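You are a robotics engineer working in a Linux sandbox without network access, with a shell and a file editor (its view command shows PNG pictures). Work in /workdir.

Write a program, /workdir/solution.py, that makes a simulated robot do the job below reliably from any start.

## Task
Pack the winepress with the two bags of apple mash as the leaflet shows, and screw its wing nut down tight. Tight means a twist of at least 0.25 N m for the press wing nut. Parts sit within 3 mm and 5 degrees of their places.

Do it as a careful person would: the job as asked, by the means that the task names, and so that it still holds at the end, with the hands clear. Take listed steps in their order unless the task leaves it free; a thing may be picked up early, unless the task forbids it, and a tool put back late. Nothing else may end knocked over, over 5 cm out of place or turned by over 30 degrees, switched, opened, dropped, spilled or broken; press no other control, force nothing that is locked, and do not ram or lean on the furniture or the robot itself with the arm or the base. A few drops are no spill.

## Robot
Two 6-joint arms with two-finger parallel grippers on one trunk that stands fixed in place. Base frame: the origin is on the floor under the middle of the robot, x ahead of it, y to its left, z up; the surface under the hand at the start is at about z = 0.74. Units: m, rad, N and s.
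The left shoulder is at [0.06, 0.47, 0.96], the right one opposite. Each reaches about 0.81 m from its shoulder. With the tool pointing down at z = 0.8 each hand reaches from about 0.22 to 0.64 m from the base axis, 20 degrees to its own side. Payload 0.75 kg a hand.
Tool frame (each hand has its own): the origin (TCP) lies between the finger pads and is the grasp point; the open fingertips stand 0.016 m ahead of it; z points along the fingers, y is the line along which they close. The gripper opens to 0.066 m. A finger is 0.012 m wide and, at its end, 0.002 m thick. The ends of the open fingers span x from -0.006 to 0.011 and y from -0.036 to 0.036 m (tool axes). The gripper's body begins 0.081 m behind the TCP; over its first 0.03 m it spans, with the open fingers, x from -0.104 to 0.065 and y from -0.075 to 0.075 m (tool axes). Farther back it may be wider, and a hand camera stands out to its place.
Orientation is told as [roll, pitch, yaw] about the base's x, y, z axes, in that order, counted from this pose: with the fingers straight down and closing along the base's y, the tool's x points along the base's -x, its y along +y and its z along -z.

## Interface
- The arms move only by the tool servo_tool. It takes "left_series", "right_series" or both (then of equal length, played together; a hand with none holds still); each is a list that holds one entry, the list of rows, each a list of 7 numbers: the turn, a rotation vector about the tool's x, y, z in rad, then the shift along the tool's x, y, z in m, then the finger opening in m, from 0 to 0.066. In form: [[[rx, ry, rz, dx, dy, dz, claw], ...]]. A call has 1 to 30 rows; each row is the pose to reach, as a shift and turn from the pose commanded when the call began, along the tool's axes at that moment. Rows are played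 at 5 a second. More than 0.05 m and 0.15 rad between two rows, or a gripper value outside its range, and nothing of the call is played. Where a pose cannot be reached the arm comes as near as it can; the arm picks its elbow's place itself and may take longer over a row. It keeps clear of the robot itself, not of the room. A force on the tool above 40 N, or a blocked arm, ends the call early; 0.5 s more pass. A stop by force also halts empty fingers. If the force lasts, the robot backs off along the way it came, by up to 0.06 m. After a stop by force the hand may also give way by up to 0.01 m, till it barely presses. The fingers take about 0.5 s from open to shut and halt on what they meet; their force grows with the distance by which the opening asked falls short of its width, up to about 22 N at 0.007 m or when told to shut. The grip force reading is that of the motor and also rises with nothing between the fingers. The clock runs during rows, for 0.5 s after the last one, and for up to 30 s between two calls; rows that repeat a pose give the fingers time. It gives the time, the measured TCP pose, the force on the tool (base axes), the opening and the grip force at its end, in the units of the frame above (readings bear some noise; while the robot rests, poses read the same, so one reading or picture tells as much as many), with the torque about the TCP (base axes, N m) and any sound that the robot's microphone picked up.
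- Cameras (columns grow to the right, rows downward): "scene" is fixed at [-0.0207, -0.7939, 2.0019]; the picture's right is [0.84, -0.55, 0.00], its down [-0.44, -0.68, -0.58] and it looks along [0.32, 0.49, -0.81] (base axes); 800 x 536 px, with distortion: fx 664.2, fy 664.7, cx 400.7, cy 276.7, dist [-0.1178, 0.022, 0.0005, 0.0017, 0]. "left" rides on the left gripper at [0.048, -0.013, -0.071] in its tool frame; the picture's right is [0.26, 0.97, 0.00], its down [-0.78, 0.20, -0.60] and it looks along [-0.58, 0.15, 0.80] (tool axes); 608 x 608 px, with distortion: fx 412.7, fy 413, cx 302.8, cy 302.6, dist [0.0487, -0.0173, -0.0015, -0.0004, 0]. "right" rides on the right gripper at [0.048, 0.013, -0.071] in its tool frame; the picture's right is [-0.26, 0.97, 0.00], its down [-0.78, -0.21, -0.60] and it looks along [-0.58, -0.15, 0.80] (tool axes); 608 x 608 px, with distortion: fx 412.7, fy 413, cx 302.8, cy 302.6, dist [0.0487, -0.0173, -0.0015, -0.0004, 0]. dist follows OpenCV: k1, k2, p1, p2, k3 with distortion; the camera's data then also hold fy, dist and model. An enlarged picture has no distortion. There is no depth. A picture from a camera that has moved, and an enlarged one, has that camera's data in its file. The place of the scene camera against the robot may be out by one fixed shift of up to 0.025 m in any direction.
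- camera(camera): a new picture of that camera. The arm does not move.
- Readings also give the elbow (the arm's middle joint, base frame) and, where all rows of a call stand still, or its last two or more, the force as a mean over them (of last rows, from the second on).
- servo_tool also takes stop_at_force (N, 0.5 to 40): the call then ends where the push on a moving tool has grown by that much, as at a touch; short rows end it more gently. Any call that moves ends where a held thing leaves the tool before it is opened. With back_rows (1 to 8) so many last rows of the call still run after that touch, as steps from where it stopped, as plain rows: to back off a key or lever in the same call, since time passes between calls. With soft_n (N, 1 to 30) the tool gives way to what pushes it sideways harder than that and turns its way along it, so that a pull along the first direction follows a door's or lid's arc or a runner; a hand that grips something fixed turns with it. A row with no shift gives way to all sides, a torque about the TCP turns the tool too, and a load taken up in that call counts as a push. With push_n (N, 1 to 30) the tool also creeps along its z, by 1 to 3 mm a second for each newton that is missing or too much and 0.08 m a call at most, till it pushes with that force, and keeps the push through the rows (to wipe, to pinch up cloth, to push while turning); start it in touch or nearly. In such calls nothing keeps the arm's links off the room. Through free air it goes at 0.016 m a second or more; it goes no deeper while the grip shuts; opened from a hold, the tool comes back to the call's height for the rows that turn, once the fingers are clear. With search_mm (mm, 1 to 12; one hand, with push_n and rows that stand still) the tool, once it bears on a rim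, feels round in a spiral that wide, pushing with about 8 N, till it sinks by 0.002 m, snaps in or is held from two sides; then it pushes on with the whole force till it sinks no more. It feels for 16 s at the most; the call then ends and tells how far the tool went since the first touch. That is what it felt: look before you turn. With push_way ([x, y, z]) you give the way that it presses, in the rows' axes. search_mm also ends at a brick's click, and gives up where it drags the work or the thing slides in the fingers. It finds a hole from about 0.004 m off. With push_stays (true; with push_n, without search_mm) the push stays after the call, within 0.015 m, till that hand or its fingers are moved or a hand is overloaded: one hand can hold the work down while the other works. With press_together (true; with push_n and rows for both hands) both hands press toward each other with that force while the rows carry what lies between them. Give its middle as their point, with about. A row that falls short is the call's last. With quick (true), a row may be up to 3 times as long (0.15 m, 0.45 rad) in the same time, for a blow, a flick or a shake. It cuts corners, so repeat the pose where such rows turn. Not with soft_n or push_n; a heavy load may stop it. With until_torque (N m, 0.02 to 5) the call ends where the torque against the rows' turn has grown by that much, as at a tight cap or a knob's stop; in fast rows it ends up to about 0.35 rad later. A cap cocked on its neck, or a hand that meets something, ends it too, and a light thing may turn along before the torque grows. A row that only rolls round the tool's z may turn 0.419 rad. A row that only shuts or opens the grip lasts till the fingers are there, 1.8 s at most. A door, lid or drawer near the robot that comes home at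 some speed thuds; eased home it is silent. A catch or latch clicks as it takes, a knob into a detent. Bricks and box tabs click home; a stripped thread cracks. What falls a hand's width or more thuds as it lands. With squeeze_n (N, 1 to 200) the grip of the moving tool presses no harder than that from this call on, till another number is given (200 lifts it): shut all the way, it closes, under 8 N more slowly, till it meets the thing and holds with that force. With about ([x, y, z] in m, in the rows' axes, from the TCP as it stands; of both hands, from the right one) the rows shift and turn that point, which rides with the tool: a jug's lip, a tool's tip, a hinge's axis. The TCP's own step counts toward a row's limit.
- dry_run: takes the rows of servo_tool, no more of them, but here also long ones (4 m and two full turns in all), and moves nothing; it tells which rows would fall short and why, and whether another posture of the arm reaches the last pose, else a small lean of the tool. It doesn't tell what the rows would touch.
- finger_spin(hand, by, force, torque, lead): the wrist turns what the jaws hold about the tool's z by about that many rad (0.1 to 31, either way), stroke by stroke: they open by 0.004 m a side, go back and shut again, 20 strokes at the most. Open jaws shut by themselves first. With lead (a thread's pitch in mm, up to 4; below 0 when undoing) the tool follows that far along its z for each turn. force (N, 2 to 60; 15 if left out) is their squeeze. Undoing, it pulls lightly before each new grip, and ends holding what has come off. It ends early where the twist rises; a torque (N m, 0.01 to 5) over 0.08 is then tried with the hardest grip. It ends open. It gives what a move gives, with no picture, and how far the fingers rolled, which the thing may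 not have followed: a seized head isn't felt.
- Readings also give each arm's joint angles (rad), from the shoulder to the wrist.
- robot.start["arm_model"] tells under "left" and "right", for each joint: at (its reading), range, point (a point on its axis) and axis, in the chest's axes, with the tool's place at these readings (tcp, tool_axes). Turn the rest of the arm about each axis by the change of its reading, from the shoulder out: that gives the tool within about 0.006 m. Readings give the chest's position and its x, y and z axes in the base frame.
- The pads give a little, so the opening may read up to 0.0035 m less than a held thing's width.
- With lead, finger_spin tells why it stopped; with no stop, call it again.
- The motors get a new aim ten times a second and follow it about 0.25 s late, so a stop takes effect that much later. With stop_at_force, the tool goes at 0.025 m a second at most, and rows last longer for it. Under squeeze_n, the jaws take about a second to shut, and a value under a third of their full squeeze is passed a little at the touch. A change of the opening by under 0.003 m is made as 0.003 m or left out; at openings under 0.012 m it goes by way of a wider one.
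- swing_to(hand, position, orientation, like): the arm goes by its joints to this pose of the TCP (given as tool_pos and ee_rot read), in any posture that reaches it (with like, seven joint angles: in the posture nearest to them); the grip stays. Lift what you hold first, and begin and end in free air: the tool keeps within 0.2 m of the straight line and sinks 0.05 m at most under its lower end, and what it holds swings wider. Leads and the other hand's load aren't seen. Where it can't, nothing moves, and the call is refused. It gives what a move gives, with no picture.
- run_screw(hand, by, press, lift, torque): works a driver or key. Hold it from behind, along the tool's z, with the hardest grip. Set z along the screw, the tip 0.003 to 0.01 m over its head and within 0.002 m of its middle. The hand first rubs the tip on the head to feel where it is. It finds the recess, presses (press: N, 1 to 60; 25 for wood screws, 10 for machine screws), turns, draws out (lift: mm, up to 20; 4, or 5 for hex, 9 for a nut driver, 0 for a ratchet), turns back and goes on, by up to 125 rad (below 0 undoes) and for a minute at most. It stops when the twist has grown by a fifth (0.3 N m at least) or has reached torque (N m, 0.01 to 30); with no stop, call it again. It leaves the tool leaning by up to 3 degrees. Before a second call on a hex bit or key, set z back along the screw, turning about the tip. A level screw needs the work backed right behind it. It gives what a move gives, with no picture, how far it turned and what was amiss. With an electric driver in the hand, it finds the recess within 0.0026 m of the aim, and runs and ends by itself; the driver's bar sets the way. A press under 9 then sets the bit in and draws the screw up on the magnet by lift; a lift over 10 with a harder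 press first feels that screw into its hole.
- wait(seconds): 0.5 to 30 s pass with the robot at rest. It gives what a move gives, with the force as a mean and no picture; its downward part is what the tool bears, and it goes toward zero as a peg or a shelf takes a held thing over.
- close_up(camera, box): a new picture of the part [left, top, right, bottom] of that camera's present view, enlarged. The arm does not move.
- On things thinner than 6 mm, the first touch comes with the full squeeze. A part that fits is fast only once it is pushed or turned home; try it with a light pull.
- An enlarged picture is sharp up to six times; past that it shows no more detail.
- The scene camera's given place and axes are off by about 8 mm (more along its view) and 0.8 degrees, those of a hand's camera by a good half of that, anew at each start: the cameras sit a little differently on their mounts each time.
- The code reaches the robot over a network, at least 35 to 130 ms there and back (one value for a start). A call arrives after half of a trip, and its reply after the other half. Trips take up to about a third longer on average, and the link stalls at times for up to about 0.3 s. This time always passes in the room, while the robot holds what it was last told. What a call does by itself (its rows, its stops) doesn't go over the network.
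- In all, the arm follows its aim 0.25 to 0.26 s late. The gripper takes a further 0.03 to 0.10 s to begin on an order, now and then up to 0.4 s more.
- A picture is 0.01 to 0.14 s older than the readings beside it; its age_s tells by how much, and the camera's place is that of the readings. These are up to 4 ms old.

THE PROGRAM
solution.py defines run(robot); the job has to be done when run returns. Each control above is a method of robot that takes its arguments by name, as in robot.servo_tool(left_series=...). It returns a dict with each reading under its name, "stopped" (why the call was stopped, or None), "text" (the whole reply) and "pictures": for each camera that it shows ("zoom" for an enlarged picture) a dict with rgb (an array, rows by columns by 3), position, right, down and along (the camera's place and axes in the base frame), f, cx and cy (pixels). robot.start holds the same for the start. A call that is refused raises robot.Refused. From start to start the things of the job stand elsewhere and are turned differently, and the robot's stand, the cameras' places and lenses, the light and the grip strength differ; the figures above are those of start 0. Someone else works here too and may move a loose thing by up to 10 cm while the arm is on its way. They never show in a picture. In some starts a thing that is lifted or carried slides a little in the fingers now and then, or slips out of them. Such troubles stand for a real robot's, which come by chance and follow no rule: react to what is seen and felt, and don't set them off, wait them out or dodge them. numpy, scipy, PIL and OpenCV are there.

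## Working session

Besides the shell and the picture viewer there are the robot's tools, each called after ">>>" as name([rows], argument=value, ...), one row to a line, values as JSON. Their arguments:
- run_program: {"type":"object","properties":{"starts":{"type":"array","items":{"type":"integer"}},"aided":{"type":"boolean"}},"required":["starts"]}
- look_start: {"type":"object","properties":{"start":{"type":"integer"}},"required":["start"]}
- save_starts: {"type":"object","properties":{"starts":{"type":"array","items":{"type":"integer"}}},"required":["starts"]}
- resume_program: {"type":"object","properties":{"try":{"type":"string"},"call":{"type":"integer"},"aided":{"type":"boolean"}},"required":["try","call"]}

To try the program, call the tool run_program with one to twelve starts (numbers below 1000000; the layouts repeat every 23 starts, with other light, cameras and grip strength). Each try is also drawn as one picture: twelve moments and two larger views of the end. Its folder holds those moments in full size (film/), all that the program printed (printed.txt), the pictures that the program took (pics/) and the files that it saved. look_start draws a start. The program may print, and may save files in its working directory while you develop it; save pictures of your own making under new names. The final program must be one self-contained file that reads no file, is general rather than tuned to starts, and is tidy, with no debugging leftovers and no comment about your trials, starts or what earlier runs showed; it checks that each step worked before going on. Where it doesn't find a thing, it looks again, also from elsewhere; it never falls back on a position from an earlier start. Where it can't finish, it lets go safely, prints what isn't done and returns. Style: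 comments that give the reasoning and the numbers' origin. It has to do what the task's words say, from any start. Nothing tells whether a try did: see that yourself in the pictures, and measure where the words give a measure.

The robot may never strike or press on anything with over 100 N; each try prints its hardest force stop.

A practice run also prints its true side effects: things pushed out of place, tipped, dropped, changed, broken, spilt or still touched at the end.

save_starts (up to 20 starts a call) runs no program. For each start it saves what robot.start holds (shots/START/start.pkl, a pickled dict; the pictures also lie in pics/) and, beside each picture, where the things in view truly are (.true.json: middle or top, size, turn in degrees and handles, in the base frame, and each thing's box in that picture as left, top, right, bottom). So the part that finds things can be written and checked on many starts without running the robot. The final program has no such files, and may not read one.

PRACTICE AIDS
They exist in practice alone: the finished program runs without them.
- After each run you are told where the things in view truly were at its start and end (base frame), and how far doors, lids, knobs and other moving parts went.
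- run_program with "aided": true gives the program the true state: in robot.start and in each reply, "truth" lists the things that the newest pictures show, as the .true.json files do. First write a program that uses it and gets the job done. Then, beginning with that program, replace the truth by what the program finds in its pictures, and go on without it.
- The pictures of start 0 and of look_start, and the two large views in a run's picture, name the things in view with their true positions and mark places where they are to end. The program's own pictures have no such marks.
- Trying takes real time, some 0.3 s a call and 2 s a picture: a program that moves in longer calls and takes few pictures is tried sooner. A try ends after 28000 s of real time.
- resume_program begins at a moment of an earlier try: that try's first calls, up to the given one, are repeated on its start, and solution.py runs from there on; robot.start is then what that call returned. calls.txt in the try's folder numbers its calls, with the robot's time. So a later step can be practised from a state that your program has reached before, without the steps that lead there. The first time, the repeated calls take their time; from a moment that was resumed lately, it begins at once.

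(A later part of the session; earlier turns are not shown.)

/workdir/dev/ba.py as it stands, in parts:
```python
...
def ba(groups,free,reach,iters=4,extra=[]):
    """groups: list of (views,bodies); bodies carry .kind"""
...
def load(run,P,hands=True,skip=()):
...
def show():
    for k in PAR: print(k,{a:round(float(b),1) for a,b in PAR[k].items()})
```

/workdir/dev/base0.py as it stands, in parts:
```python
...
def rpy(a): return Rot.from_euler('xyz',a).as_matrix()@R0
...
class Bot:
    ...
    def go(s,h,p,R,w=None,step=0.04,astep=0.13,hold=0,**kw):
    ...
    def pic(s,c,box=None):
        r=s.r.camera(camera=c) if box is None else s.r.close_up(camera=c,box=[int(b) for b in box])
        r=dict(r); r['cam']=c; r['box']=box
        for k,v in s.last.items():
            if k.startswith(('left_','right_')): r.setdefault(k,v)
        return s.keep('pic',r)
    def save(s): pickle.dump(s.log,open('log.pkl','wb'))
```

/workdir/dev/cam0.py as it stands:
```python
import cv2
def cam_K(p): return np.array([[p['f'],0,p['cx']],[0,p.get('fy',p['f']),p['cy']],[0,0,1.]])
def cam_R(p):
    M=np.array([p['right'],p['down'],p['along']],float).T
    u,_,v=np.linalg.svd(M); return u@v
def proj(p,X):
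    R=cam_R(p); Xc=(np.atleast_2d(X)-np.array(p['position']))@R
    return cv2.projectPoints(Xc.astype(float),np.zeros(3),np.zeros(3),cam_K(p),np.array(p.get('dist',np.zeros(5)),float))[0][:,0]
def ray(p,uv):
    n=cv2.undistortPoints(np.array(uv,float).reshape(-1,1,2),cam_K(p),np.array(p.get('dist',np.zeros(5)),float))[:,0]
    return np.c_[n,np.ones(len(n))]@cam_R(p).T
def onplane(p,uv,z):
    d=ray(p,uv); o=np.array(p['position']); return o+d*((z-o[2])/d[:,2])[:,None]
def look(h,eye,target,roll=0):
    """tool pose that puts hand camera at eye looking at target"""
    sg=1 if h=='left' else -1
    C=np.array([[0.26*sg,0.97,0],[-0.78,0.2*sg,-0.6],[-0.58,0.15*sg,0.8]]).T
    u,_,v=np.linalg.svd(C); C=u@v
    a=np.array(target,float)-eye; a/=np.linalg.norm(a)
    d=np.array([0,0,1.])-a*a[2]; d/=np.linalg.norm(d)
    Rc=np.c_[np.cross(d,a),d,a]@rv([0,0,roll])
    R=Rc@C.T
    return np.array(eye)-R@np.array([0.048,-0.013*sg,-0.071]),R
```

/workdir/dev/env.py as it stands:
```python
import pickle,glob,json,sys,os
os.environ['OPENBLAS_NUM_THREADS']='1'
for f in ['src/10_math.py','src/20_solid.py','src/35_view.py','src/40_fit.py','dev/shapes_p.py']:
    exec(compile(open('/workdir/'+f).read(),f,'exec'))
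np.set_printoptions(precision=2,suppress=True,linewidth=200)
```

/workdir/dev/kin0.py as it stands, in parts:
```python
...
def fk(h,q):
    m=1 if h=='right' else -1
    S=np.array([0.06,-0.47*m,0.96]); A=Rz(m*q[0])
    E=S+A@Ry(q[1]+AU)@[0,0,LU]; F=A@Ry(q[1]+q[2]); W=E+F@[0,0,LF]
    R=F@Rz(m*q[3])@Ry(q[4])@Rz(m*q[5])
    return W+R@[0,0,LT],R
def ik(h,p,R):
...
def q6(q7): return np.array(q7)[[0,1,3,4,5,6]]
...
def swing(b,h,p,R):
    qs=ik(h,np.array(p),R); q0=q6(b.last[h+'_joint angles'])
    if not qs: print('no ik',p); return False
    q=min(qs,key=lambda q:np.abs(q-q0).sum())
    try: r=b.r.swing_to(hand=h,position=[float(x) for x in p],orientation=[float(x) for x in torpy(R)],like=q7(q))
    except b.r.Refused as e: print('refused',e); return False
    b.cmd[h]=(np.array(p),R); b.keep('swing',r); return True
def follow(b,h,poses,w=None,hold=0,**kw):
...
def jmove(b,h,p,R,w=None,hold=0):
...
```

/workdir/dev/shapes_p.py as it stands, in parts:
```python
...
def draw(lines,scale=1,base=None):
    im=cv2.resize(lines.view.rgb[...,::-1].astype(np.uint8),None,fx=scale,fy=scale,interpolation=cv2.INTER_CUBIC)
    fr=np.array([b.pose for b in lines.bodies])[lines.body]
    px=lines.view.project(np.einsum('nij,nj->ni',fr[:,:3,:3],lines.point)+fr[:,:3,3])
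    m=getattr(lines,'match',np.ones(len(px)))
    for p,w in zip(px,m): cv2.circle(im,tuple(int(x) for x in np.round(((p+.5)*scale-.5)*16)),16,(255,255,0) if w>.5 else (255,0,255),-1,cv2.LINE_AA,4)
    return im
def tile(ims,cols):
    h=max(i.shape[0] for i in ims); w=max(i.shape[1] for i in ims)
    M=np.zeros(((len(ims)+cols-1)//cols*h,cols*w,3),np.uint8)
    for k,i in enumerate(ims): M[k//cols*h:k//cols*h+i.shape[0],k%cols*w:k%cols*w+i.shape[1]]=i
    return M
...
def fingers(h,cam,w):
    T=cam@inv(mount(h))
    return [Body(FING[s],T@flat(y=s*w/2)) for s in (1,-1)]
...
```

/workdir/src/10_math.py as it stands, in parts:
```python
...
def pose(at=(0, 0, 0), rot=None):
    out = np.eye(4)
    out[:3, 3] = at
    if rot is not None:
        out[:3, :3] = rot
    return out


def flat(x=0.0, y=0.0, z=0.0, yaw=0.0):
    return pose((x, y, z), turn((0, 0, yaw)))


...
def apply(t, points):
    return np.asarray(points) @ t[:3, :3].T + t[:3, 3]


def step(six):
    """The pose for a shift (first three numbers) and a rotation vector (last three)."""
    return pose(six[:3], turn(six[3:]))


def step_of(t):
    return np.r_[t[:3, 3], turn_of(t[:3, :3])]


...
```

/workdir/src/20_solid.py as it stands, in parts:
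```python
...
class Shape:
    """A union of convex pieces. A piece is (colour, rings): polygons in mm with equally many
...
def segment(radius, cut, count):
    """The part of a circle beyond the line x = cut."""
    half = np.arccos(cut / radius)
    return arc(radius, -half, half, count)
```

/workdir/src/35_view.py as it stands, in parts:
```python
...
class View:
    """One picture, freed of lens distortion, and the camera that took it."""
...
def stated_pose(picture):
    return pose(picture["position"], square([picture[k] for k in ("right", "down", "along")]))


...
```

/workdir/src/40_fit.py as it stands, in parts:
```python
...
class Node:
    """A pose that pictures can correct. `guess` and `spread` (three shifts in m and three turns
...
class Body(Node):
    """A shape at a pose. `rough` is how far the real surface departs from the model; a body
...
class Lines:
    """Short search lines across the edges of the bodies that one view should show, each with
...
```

View /workdir/v/b.png

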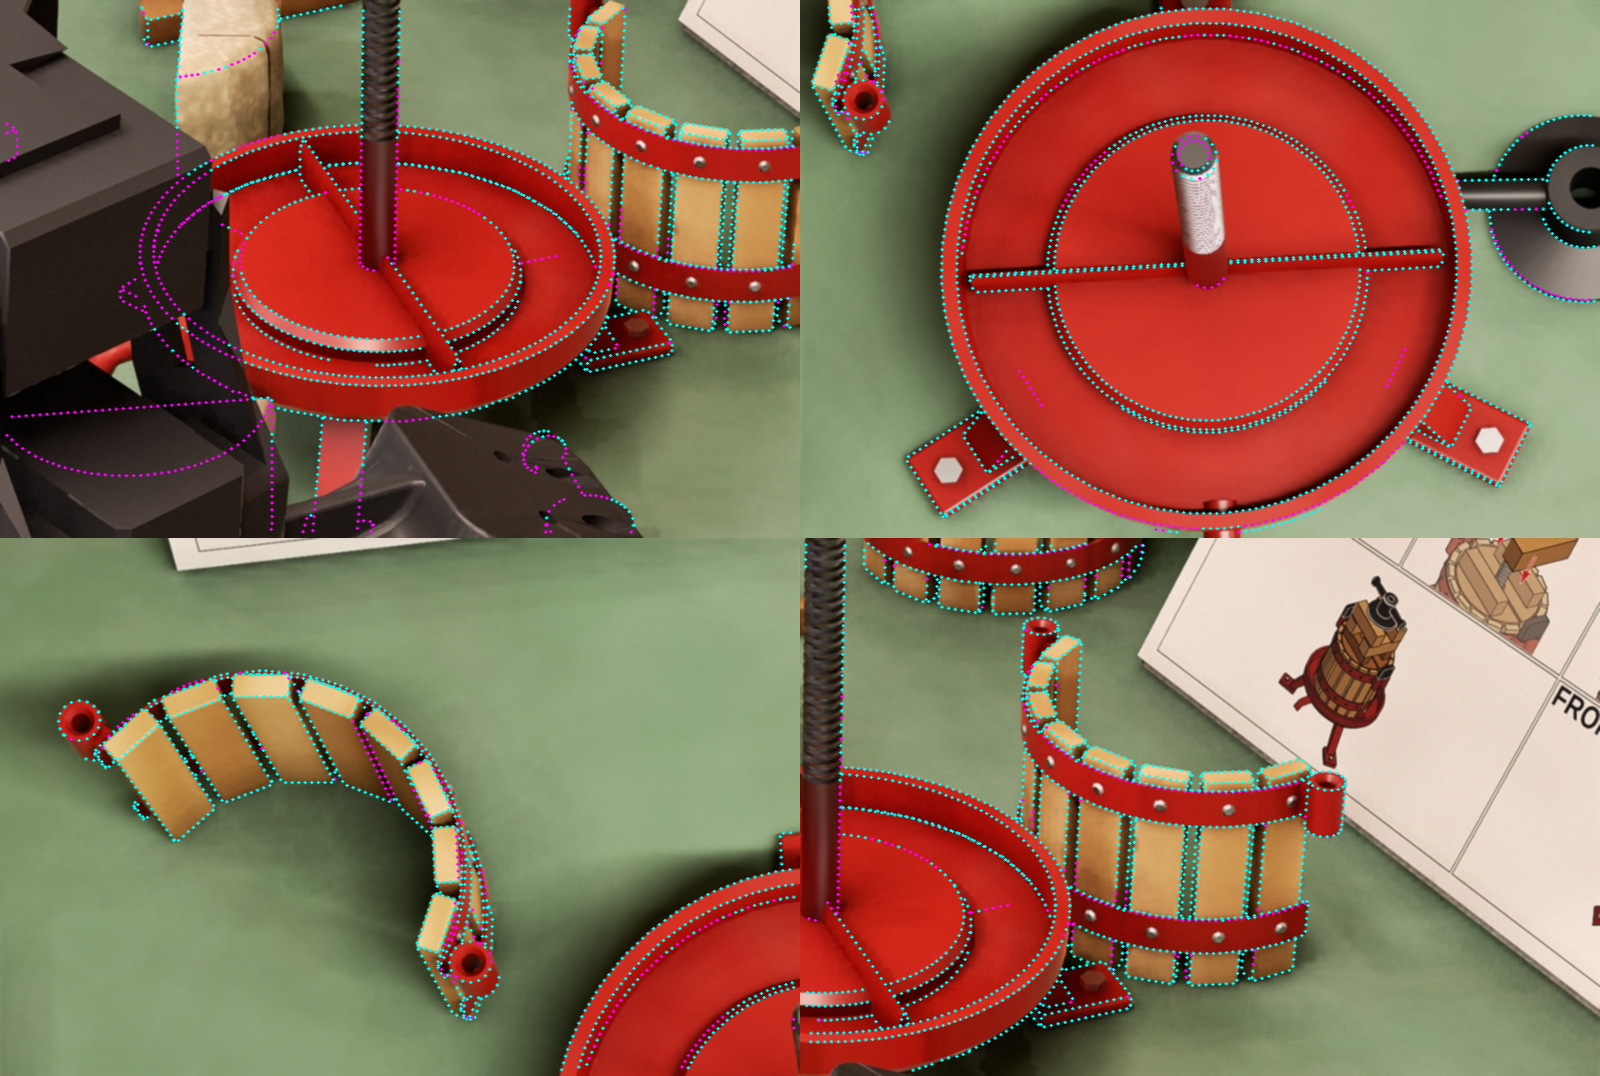

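View /workdir/v/a.png

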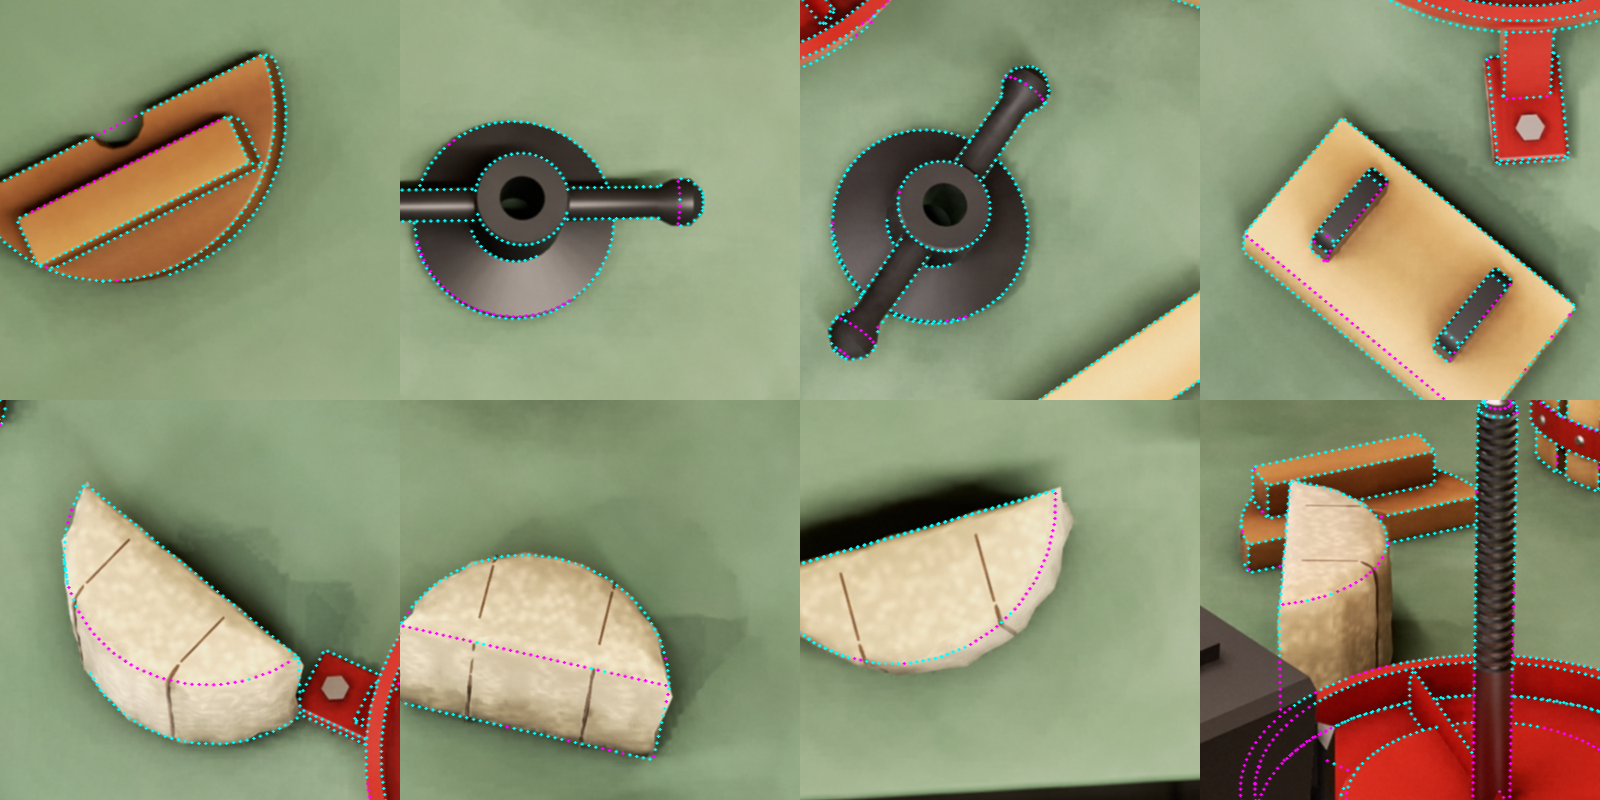

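```bash
cd /workdir; cat > /tmp/t.py <<'E'
exec(open('/workdir/dev/ba.py').read())
G=pickle.load(open('/workdir/dev/views2.pkl','rb'))
ims=[]
for gi,(vs,bs) in enumerate(G):
    for k,T in bs:
        if k!='bag': continue
        best=None
        for rgb,f,c,C,h in vs:
            if h: continue
            X=apply(inv(C)@T,[.03,0,.034]); u=X[:2]/X[2]*f+c
            if np.abs(u-[400,269]).max()<30: best=(rgb,f,c,C)
        if best is None: continue
        rgb,f,c,C=best
        xx,yy=np.meshgrid(np.arange(-10,70,1/3)*MM,np.arange(-65,65,1/3)*MM)
        X=apply(inv(C)@T,np.c_[xx.ravel(),yy.ravel(),np.full(xx.size,.065)]); uv=(X[:,:2]/X[:,2:]*f+c).reshape(*xx.shape,2).astype(np.float32)
        im=cv2.remap(rgb[...,::-1].copy(),uv,None,cv2.INTER_CUBIC)
        for x,y in segment(51,9.5,60): cv2.circle(im,(int((x+10)*3),int((y+65)*3)),1,(255,0,0),-1)
        ims.append(im)
a=tile(ims,7)
L=pickle.load(open('/workdir/runs/007_start6/log.pkl','rb'))
ims=[]
for d in [d for d in L if d['tag']=='pic' and d['cam']=='left'][1:6:2]:
    p=d['pictures']['left']; v=View(p,Node(stated_pose(p))); fs=fingers('left',v.camera.pose,d['left_width'])
    for f in fs: f.rough=.001
    v.rgb=255*(v.rgb/255)**.6
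    ims.append(draw(Lines(v,fs,5),.9))
b=tile(ims,3)
W=max(a.shape[1],b.shape[1]); cv2.imwrite('/workdir/v/a.png',np.vstack([np.pad(x,((0,0),(0,W-x.shape[1]),(0,0))) for x in (a,b)]))
E
python3 /tmp/t.py
```

```text
(no output)
```

View /workdir/v/a.png

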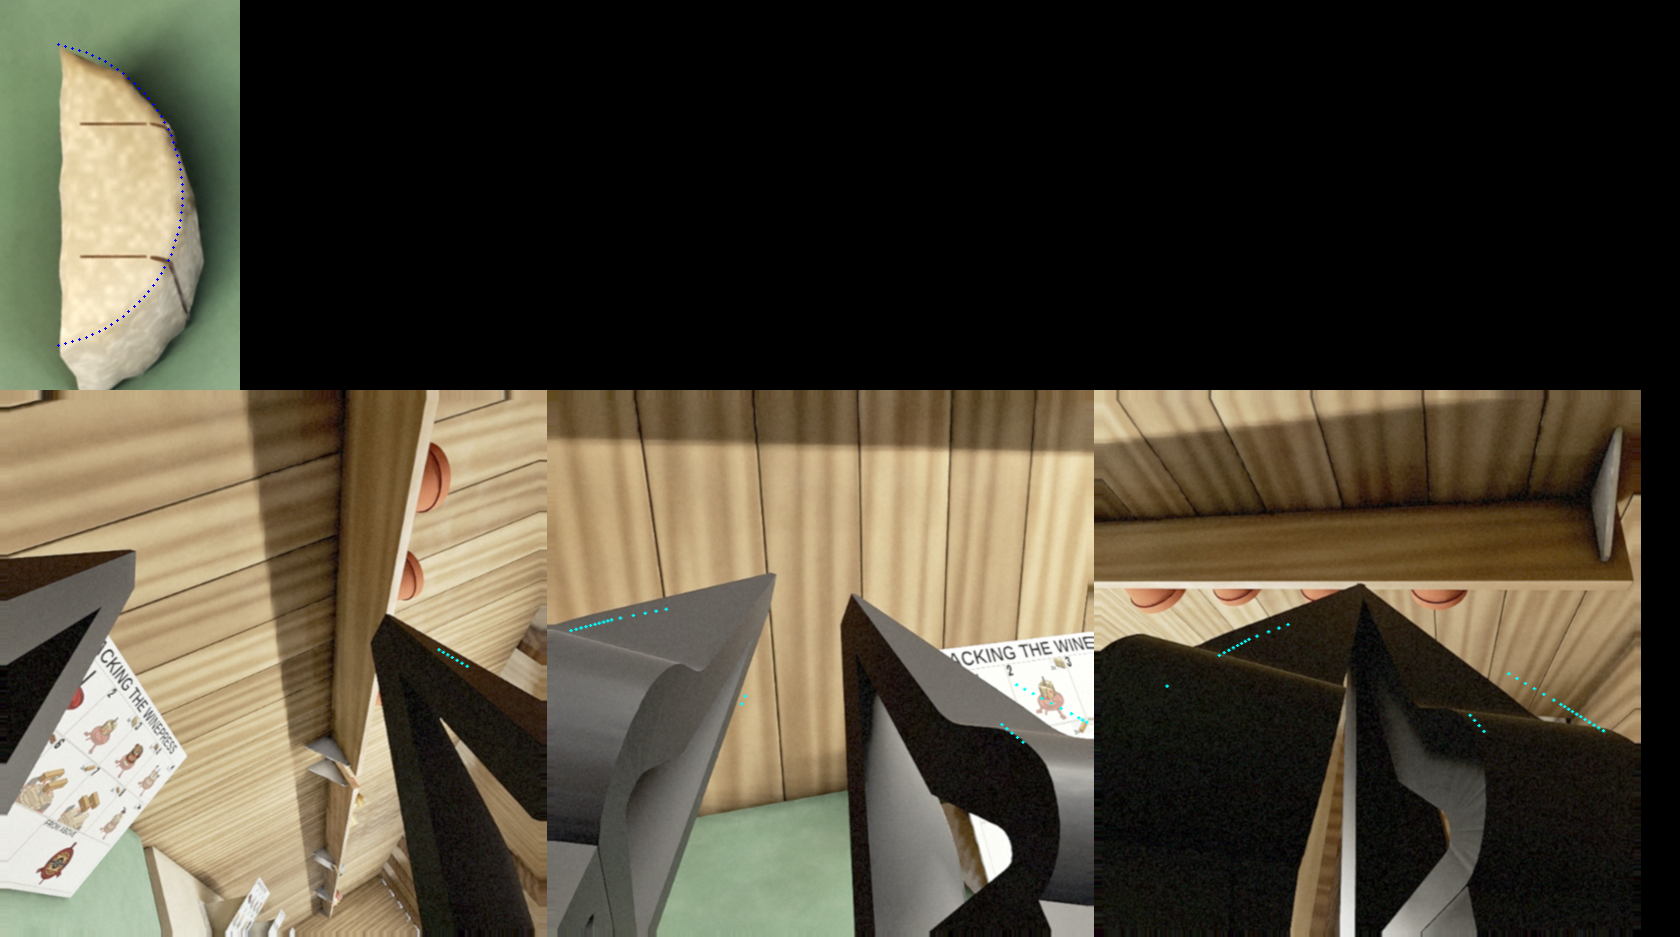

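```bash
cd /workdir; cat dev/base0.py dev/cam0.py dev/kin0.py - > solution.py <<'E'
def run(robot):
    b=Bot(robot)
    jmove(b,'left',[0.5,0.42,0.93],rpy([0,0.45,0]),hold=2)
    jmove(b,'right',[0.4,-0.6,0.93],rpy([0,0.45,0]),hold=2)
    for w in (0.066,0.045,0.025,0.012,0.0):
        for h in ('left','right'):
            b.go(h,*b.cmd[h],w=w,hold=4); b.pic(h)
    b.save()
E
sed -i 's/max()<30/max()<90/' /tmp/t.py; python3 - <<'E'
s=open('/tmp/t.py').read(); s=s[:s.index('L=pickle.load')]+"cv2.imwrite('/workdir/v/a.png',a)"; exec(s)
E
```

```text
(no output)
```

>>> run_program(starts=[2])

```text
start 2: the program ran to its end; ended at 25 s after 22 calls; force stops 0; side effects: none; picture: runs/009_start2/film.png
truly, at the start (base frame, m): apple mash bag middle [0.369, 0.16, 0.774], turned 29.0 degrees; basket half middle [0.498, 0.112, 0.785], turned -101.0 degrees; locking pin middle [0.343, -0.222, 0.768], turned -129.0 degrees; press board middle [0.326, 0.361, 0.755], turned 140.0 degrees; press block middle [0.509, -0.498, 0.751], turned 20.0 degrees; press block middle [0.444, -0.412, 0.751], turned -107.0 degrees; apple mash bag middle [0.296, -0.098, 0.774], turned 75.0 degrees; basket half middle [0.585, -0.157, 0.785], turned 86.0 degrees; locking pin middle [0.31, -0.262, 0.768], turned -129.0 degrees; press board middle [0.538, 0.361, 0.755], turned 130.0 degrees; press block middle [0.309, -0.393, 0.751], turned -65.0 degrees; press block middle [0.621, -0.412, 0.751], turned 55.0 degrees; press wing nut middle [0.573, -0.297, 0.757], turned -176.0 degrees; pin holder middle [0.327, -0.242, 0.755], turned -129.0 degrees
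truly, at the end (base frame, m): apple mash bag middle [0.369, 0.16, 0.774], turned 29.0 degrees; basket half middle [0.498, 0.112, 0.785], turned -101.0 degrees; locking pin middle [0.343, -0.222, 0.768], turned -129.0 degrees; press board middle [0.326, 0.361, 0.755], turned 140.0 degrees; press block middle [0.509, -0.498, 0.751], turned 20.0 degrees; press block middle [0.444, -0.412, 0.751], turned -107.0 degrees; apple mash bag middle [0.296, -0.098, 0.774], turned 75.0 degrees; basket half middle [0.585, -0.157, 0.785], turned 86.0 degrees; locking pin middle [0.31, -0.262, 0.768], turned -129.0 degrees; press board middle [0.538, 0.361, 0.755], turned 130.0 degrees; press block middle [0.309, -0.393, 0.751], turned -65.0 degrees; press block middle [0.621, -0.412, 0.751], turned 55.0 degrees; press wing nut middle [0.573, -0.297, 0.757], turned -176.0 degrees; pin holder middle [0.327, -0.242, 0.755], turned -129.0 degrees
```

View /workdir/v/a.png

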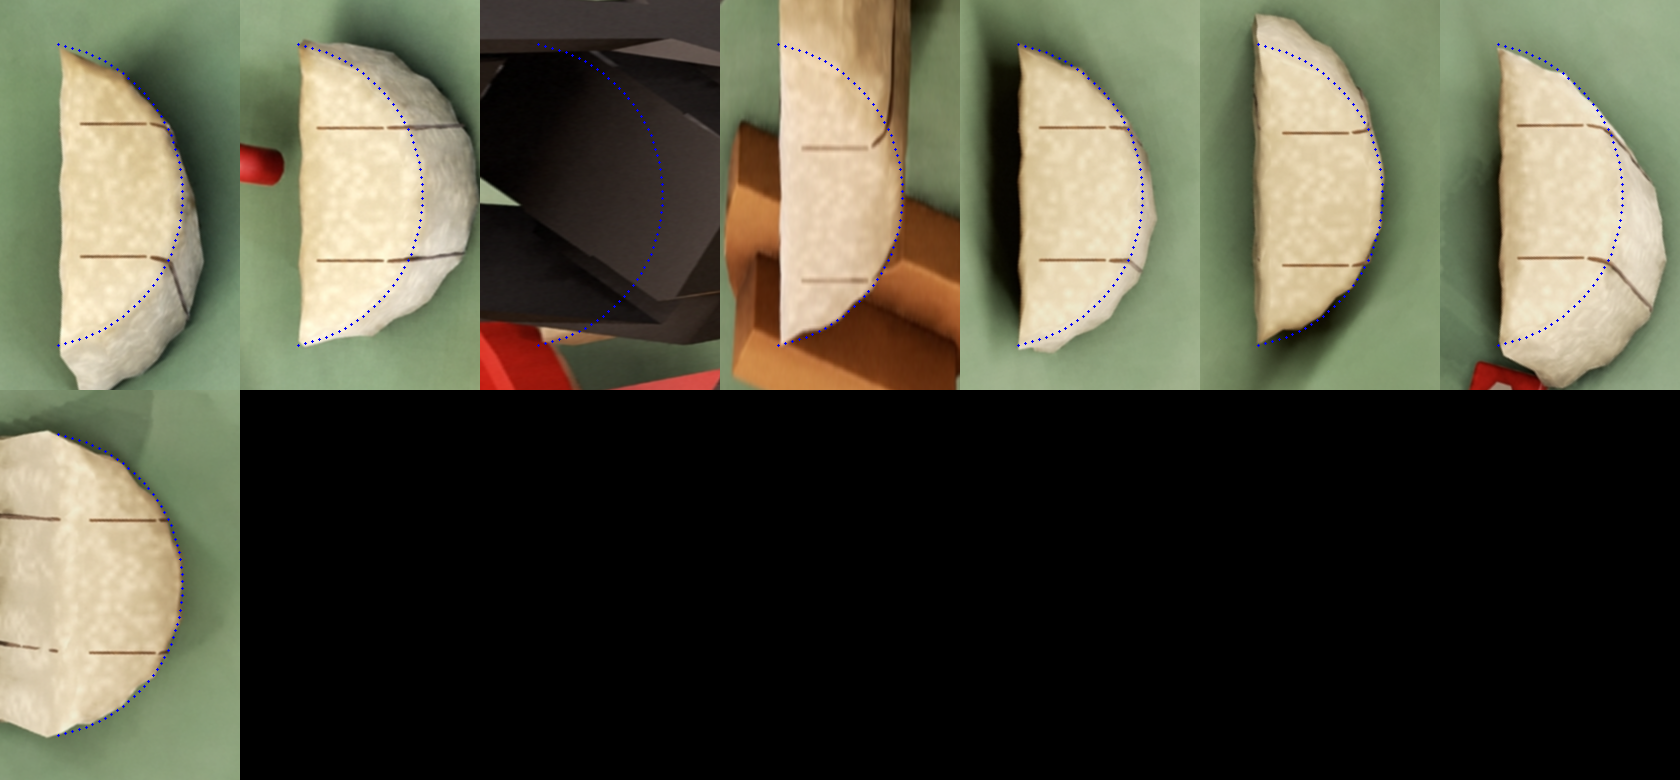

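```bash
cd /workdir; cat > /tmp/t.py <<'E'
exec(open('/workdir/dev/ba.py').read())
L=pickle.load(open('/workdir/runs/009_start2/log.pkl','rb'))
MT={'right':step(np.r_[np.array([4.34,4.06,-6.32])*MM,np.array([-.72,.22,.09])*DEG]),'left':step(np.r_[np.array([4.75,4.35,9.44])*MM,np.array([-.42,-.02,-.14])*DEG])}
PAR.clear()
for k in ('fa','fb'): PAR[k]=dict(zt=16,xa=-6,xb=6,ti=0,t=2,ka=-19,kb=19,ki=2.5,ko=16)
def mk(k,d=None):
    p=NS(d or PAR[k]); s=1 if k=='fa' else -1
    return Shape([(BLACK,np.array([box(p.xa,p.xb,p.ti,p.t,p.zt,0)[0],box(p.ka,p.kb,p.ki,p.ko,-25,0)[0]])*(1,s,1))])
def mkbase(s): return Shape([(BLACK,np.array(box(-27,31,3,24,-74,-24))*(1,s,1))])
T=pose((0,0,1.5),rpy([0,0,0])); cams={}; G=[]
for d in L:
    if d['tag']!='pic': continue
    h=d['cam']; p=d['pictures'][h]; M=inv(pose(d[h+'_tool_pos'],rpy(d[h+'_ee_rot'])))@stated_pose(p)
    if h not in cams: cams[h]=Node(T@M@MT[h],[.0005]*3+[.002]*3); print(M[:3,3]*1000)
    v=View(p,cams[h]); v.hand=None; w=d[h+'_width']; bs=[]
    for k,s in (('fa',1),('fb',-1)):
        b=Body(mk(k),T@flat(y=s*w/2),None,.0002); b.kind=k; bs.append(b)
        b=Body(mkbase(s),T@flat(y=s*w/2)); b.kind='x'; bs.append(b)
    G.append(([v],bs))
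for r in (20,20,12,8,5,4): ev=ba(G,['fa','fb'],r)
show()
for h in cams: print(step_of(inv(cams[h].guess)@cams[h].pose)/([MM]*3+[DEG]*3))
cv2.imwrite('/workdir/v/a.png',tile([draw(ev[i],.8)[100:] for i in (0,1,4,5,8,9)],3))
E
python3 /tmp/t.py
```

```text
[ 46.64 -12.54 -71.44]
[ 48.9   11.23 -72.59]
reach 20 match 0.699 rms 1.273
reach 20 match 0.983 rms 0.83
reach 12 match 0.977 rms 0.513
reach 8 match 0.979 rms 0.408
reach 5 match 0.978 rms 0.388
reach 4 match 0.978 rms 0.383
fa {'zt': 13.9, 'xa': -1.3, 'xb': 8.7, 'ti': -0.5, 't': 1.2, 'ka': -15.4, 'kb': 16.2, 'ki': 3.5, 'ko': 19.1}
fb {'zt': 13.8, 'xa': -1.3, 'xb': 8.8, 'ti': 0.3, 't': 2.0, 'ka': -15.2, 'kb': 16.3, 'ki': 4.3, 'ko': 19.9}
[-0.23 -0.89 -0.22  0.07  0.01 -0.07]
[ 0.62  0.71  0.1  -0.05  0.    0.13]
```

View /workdir/v/a.png

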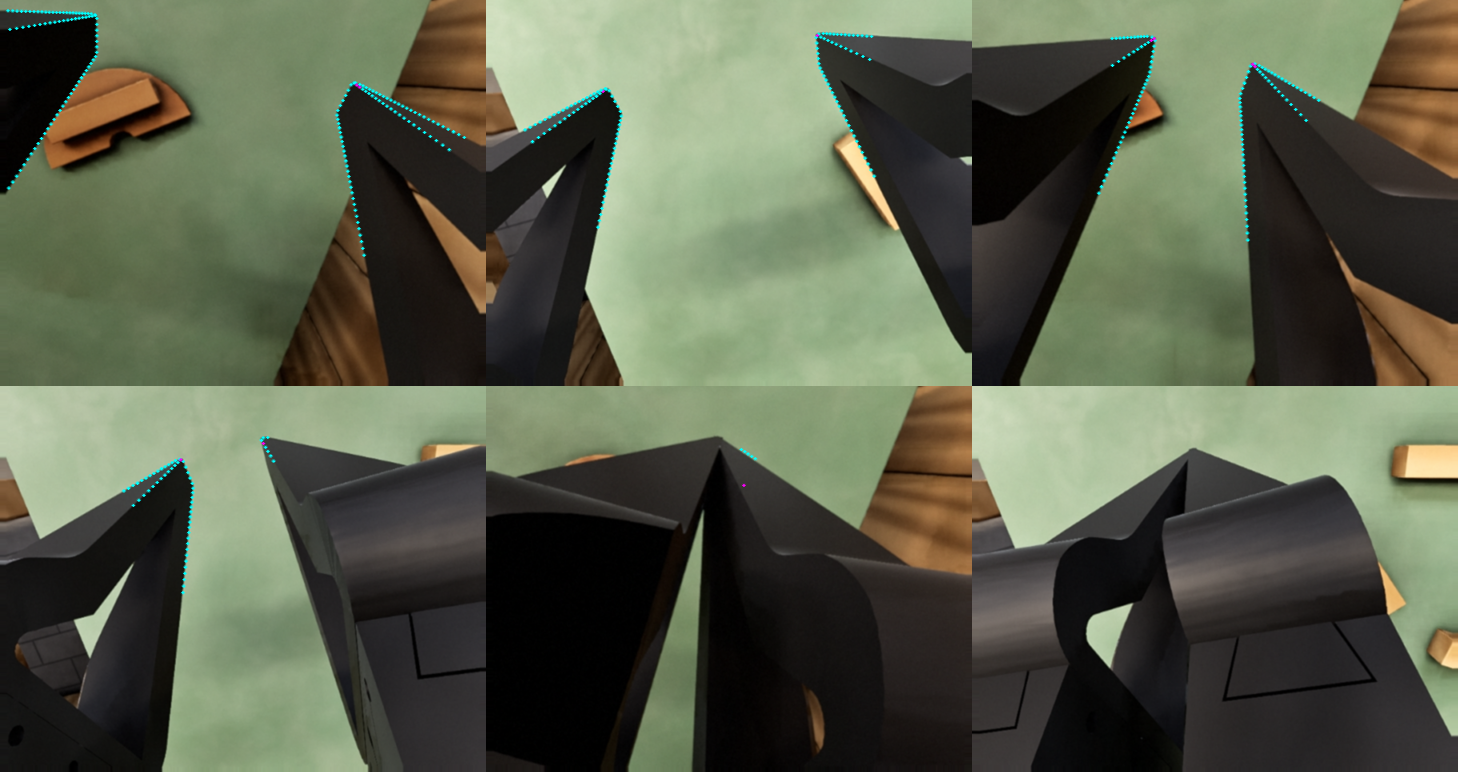

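```bash
cd /workdir
cat dev/base0.py dev/cam0.py dev/kin0.py - > solution.py <<'E'
def run(robot):
    b=Bot(robot); rng=np.random.default_rng(1); D=[]
    jmove(b,'left',[0.2,0.45,1.05],rpy([0,0,0]),hold=2)
    for h,m in (('right',1),('left',-1)):
        p,R=b.pose(h); print(swing(b,h,p,R),b.pose(h)[0]-p)
        for P,a in (([0.3,-0.45,1.0],[0,0,0]),([0.55,-0.45,0.92],[0,0,0.5]),([0.4,-0.2,1.03],[0,0,0]),([0.62,-0.4,0.95],[0.3,-0.5,1.0]),([0.3,-0.3,0.95],[0.5,0,0])):
            P=np.array(P)*[1,m,1]; R=rpy(np.array(a)*[m,1,m])
            if not jmove(b,h,P,R,hold=1): continue
            q=min(ik(h,P,R),key=lambda q:abs(q[3])); q0=q.copy()
            for k in range(24):
                D.append((h,q.copy(),q6(b.last[h+'_joint angles']),b.last[h+'_wrist_force'],k))
                q=q0+0.6*(q-q0)+rng.normal(size=6)*np.array([.008,.012,.025,.015,.015,.015])*rng.choice([.4,1])
                follow(b,h,[fk(h,q)])
        jmove(b,h,[0.2,-0.45*m,1.05],rpy([0,0,0]),hold=2)
    pickle.dump(D,open('fr.pkl','wb'))
E
```

```text
(no output)
```

>>> run_program(starts=[2,7])

```text
start 2: the program ran to its end; ended at 224 s after 255 calls; force stops 0; side effects: none; picture: runs/010_start2/film.png
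truly, at the start (base frame, m): apple mash bag middle [0.369, 0.16, 0.774], turned 29.0 degrees; basket half middle [0.498, 0.112, 0.785], turned -101.0 degrees; locking pin middle [0.343, -0.222, 0.768], turned -129.0 degrees; press board middle [0.326, 0.361, 0.755], turned 140.0 degrees; press block middle [0.509, -0.498, 0.751], turned 20.0 degrees; press block middle [0.444, -0.412, 0.751], turned -107.0 degrees; apple mash bag middle [0.296, -0.098, 0.774], turned 75.0 degrees; basket half middle [0.585, -0.157, 0.785], turned 86.0 degrees; locking pin middle [0.31, -0.262, 0.768], turned -129.0 degrees; press board middle [0.538, 0.361, 0.755], turned 130.0 degrees; press block middle [0.309, -0.393, 0.751], turned -65.0 degrees; press block middle [0.621, -0.412, 0.751], turned 55.0 degrees; press wing nut middle [0.573, -0.297, 0.757], turned -176.0 degrees; pin holder middle [0.327, -0.242, 0.755], turned -129.0 degrees
truly, at the end (base frame, m): apple mash bag middle [0.369, 0.16, 0.774], turned 29.0 degrees; basket half middle [0.498, 0.112, 0.785], turned -101.0 degrees; locking pin middle [0.343, -0.222, 0.768], turned -129.0 degrees; press board middle [0.326, 0.361, 0.755], turned 140.0 degrees; press block middle [0.509, -0.498, 0.751], turned 20.0 degrees; press block middle [0.444, -0.412, 0.751], turned -107.0 degrees; apple mash bag middle [0.296, -0.098, 0.774], turned 75.0 degrees; basket half middle [0.585, -0.157, 0.785], turned 86.0 degrees; locking pin middle [0.31, -0.262, 0.768], turned -129.0 degrees; press board middle [0.538, 0.361, 0.755], turned 130.0 degrees; press block middle [0.309, -0.393, 0.751], turned -65.0 degrees; press block middle [0.621, -0.412, 0.751], turned 55.0 degrees; press wing nut middle [0.573, -0.297,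 0.757], turned -176.0 degrees; pin holder middle [0.327, -0.242, 0.755], turned -129.0 degrees
True [ 0.0004  0.0002 -0.0033]
True [-0.0002 -0.0002 -0.0004]

start 7: the program ran to its end; ended at 221 s after 255 calls; force stops 0; side effects: none; picture: runs/010_start7/film.png
truly, at the start (base frame, m): apple mash bag middle [0.316, -0.009, 0.774], turned 1.0 degrees; basket half middle [0.571, 0.132, 0.785], turned 164.0 degrees; locking pin middle [0.315, -0.27, 0.768], turned -113.0 degrees; press board middle [0.413, 0.328, 0.755], turned -90.0 degrees; press block middle [0.335, -0.614, 0.751], turned -105.0 degrees; press block middle [0.538, -0.604, 0.751], turned -43.0 degrees; apple mash bag middle [0.393, 0.055, 0.774], turned 180.0 degrees; basket half middle [0.575, -0.293, 0.785], turned 41.0 degrees; locking pin middle [0.295, -0.318, 0.768], turned -113.0 degrees; press board middle [0.343, 0.167, 0.755], turned 143.0 degrees; press block middle [0.297, -0.476, 0.751], turned 157.0 degrees; press block middle [0.597, -0.505, 0.751], turned 139.0 degrees; press wing nut middle [0.429, -0.354, 0.757], turned -85.0 degrees; pin holder middle [0.305, -0.294, 0.755], turned -113.0 degrees
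truly, at the end (base frame, m): apple mash bag middle [0.316, -0.009, 0.774], turned 1.0 degrees; basket half middle [0.571, 0.132, 0.785], turned 164.0 degrees; locking pin middle [0.315, -0.27, 0.768], turned -113.0 degrees; press board middle [0.413, 0.328, 0.755], turned -90.0 degrees; press block middle [0.335, -0.614, 0.751], turned -105.0 degrees; press block middle [0.538, -0.604, 0.751], turned -43.0 degrees; apple mash bag middle [0.393, 0.055, 0.774], turned 180.0 degrees; basket half middle [0.575, -0.293, 0.785], turned 41.0 degrees; locking pin middle [0.295, -0.318, 0.768], turned -113.0 degrees; press board middle [0.343, 0.167, 0.755], turned 143.0 degrees; press block middle [0.297, -0.476, 0.751], turned 157.0 degrees; press block middle [0.597, -0.505, 0.751], turned 139.0 degrees; press wing nut middle [0.429, -0.354, 0.757], turned -85.0 degrees; pin holder middle [0.305, -0.294, 0.755], turned -113.0 degrees
True [-2.0e-04  1.0e-04 -1.6e-03]
True [-3.e-04  1.e-04  0.e+00]
```

```bash
cd /workdir; ls; ls src dev tools runs; wc -l src/* dev/*.py
```

```text
dev
pics
runs
shots
solution.py
src
start0
tools
v
dev:
armfit.py
ba.py
base0.py
cam0.py
env.py
kin0.py
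par1.pkl
par2.pkl
shapes_p.py
views2.pkl

runs:
002_start2
003_start2
004_start2
005_start1
005_start13
005_start15
006_start6
007_start6
008_start2
009_start2
010_start2
010_start7

src:
10_math.py
20_solid.py
35_view.py
40_fit.py

tools:
crops.py
mont.py
   76 src/10_math.py
   95 src/20_solid.py
   58 src/35_view.py
  200 src/40_fit.py
   23 dev/armfit.py
   74 dev/ba.py
   36 dev/base0.py
   23 dev/cam0.py
    5 dev/env.py
   53 dev/kin0.py
   74 dev/shapes_p.py
  717 total
```

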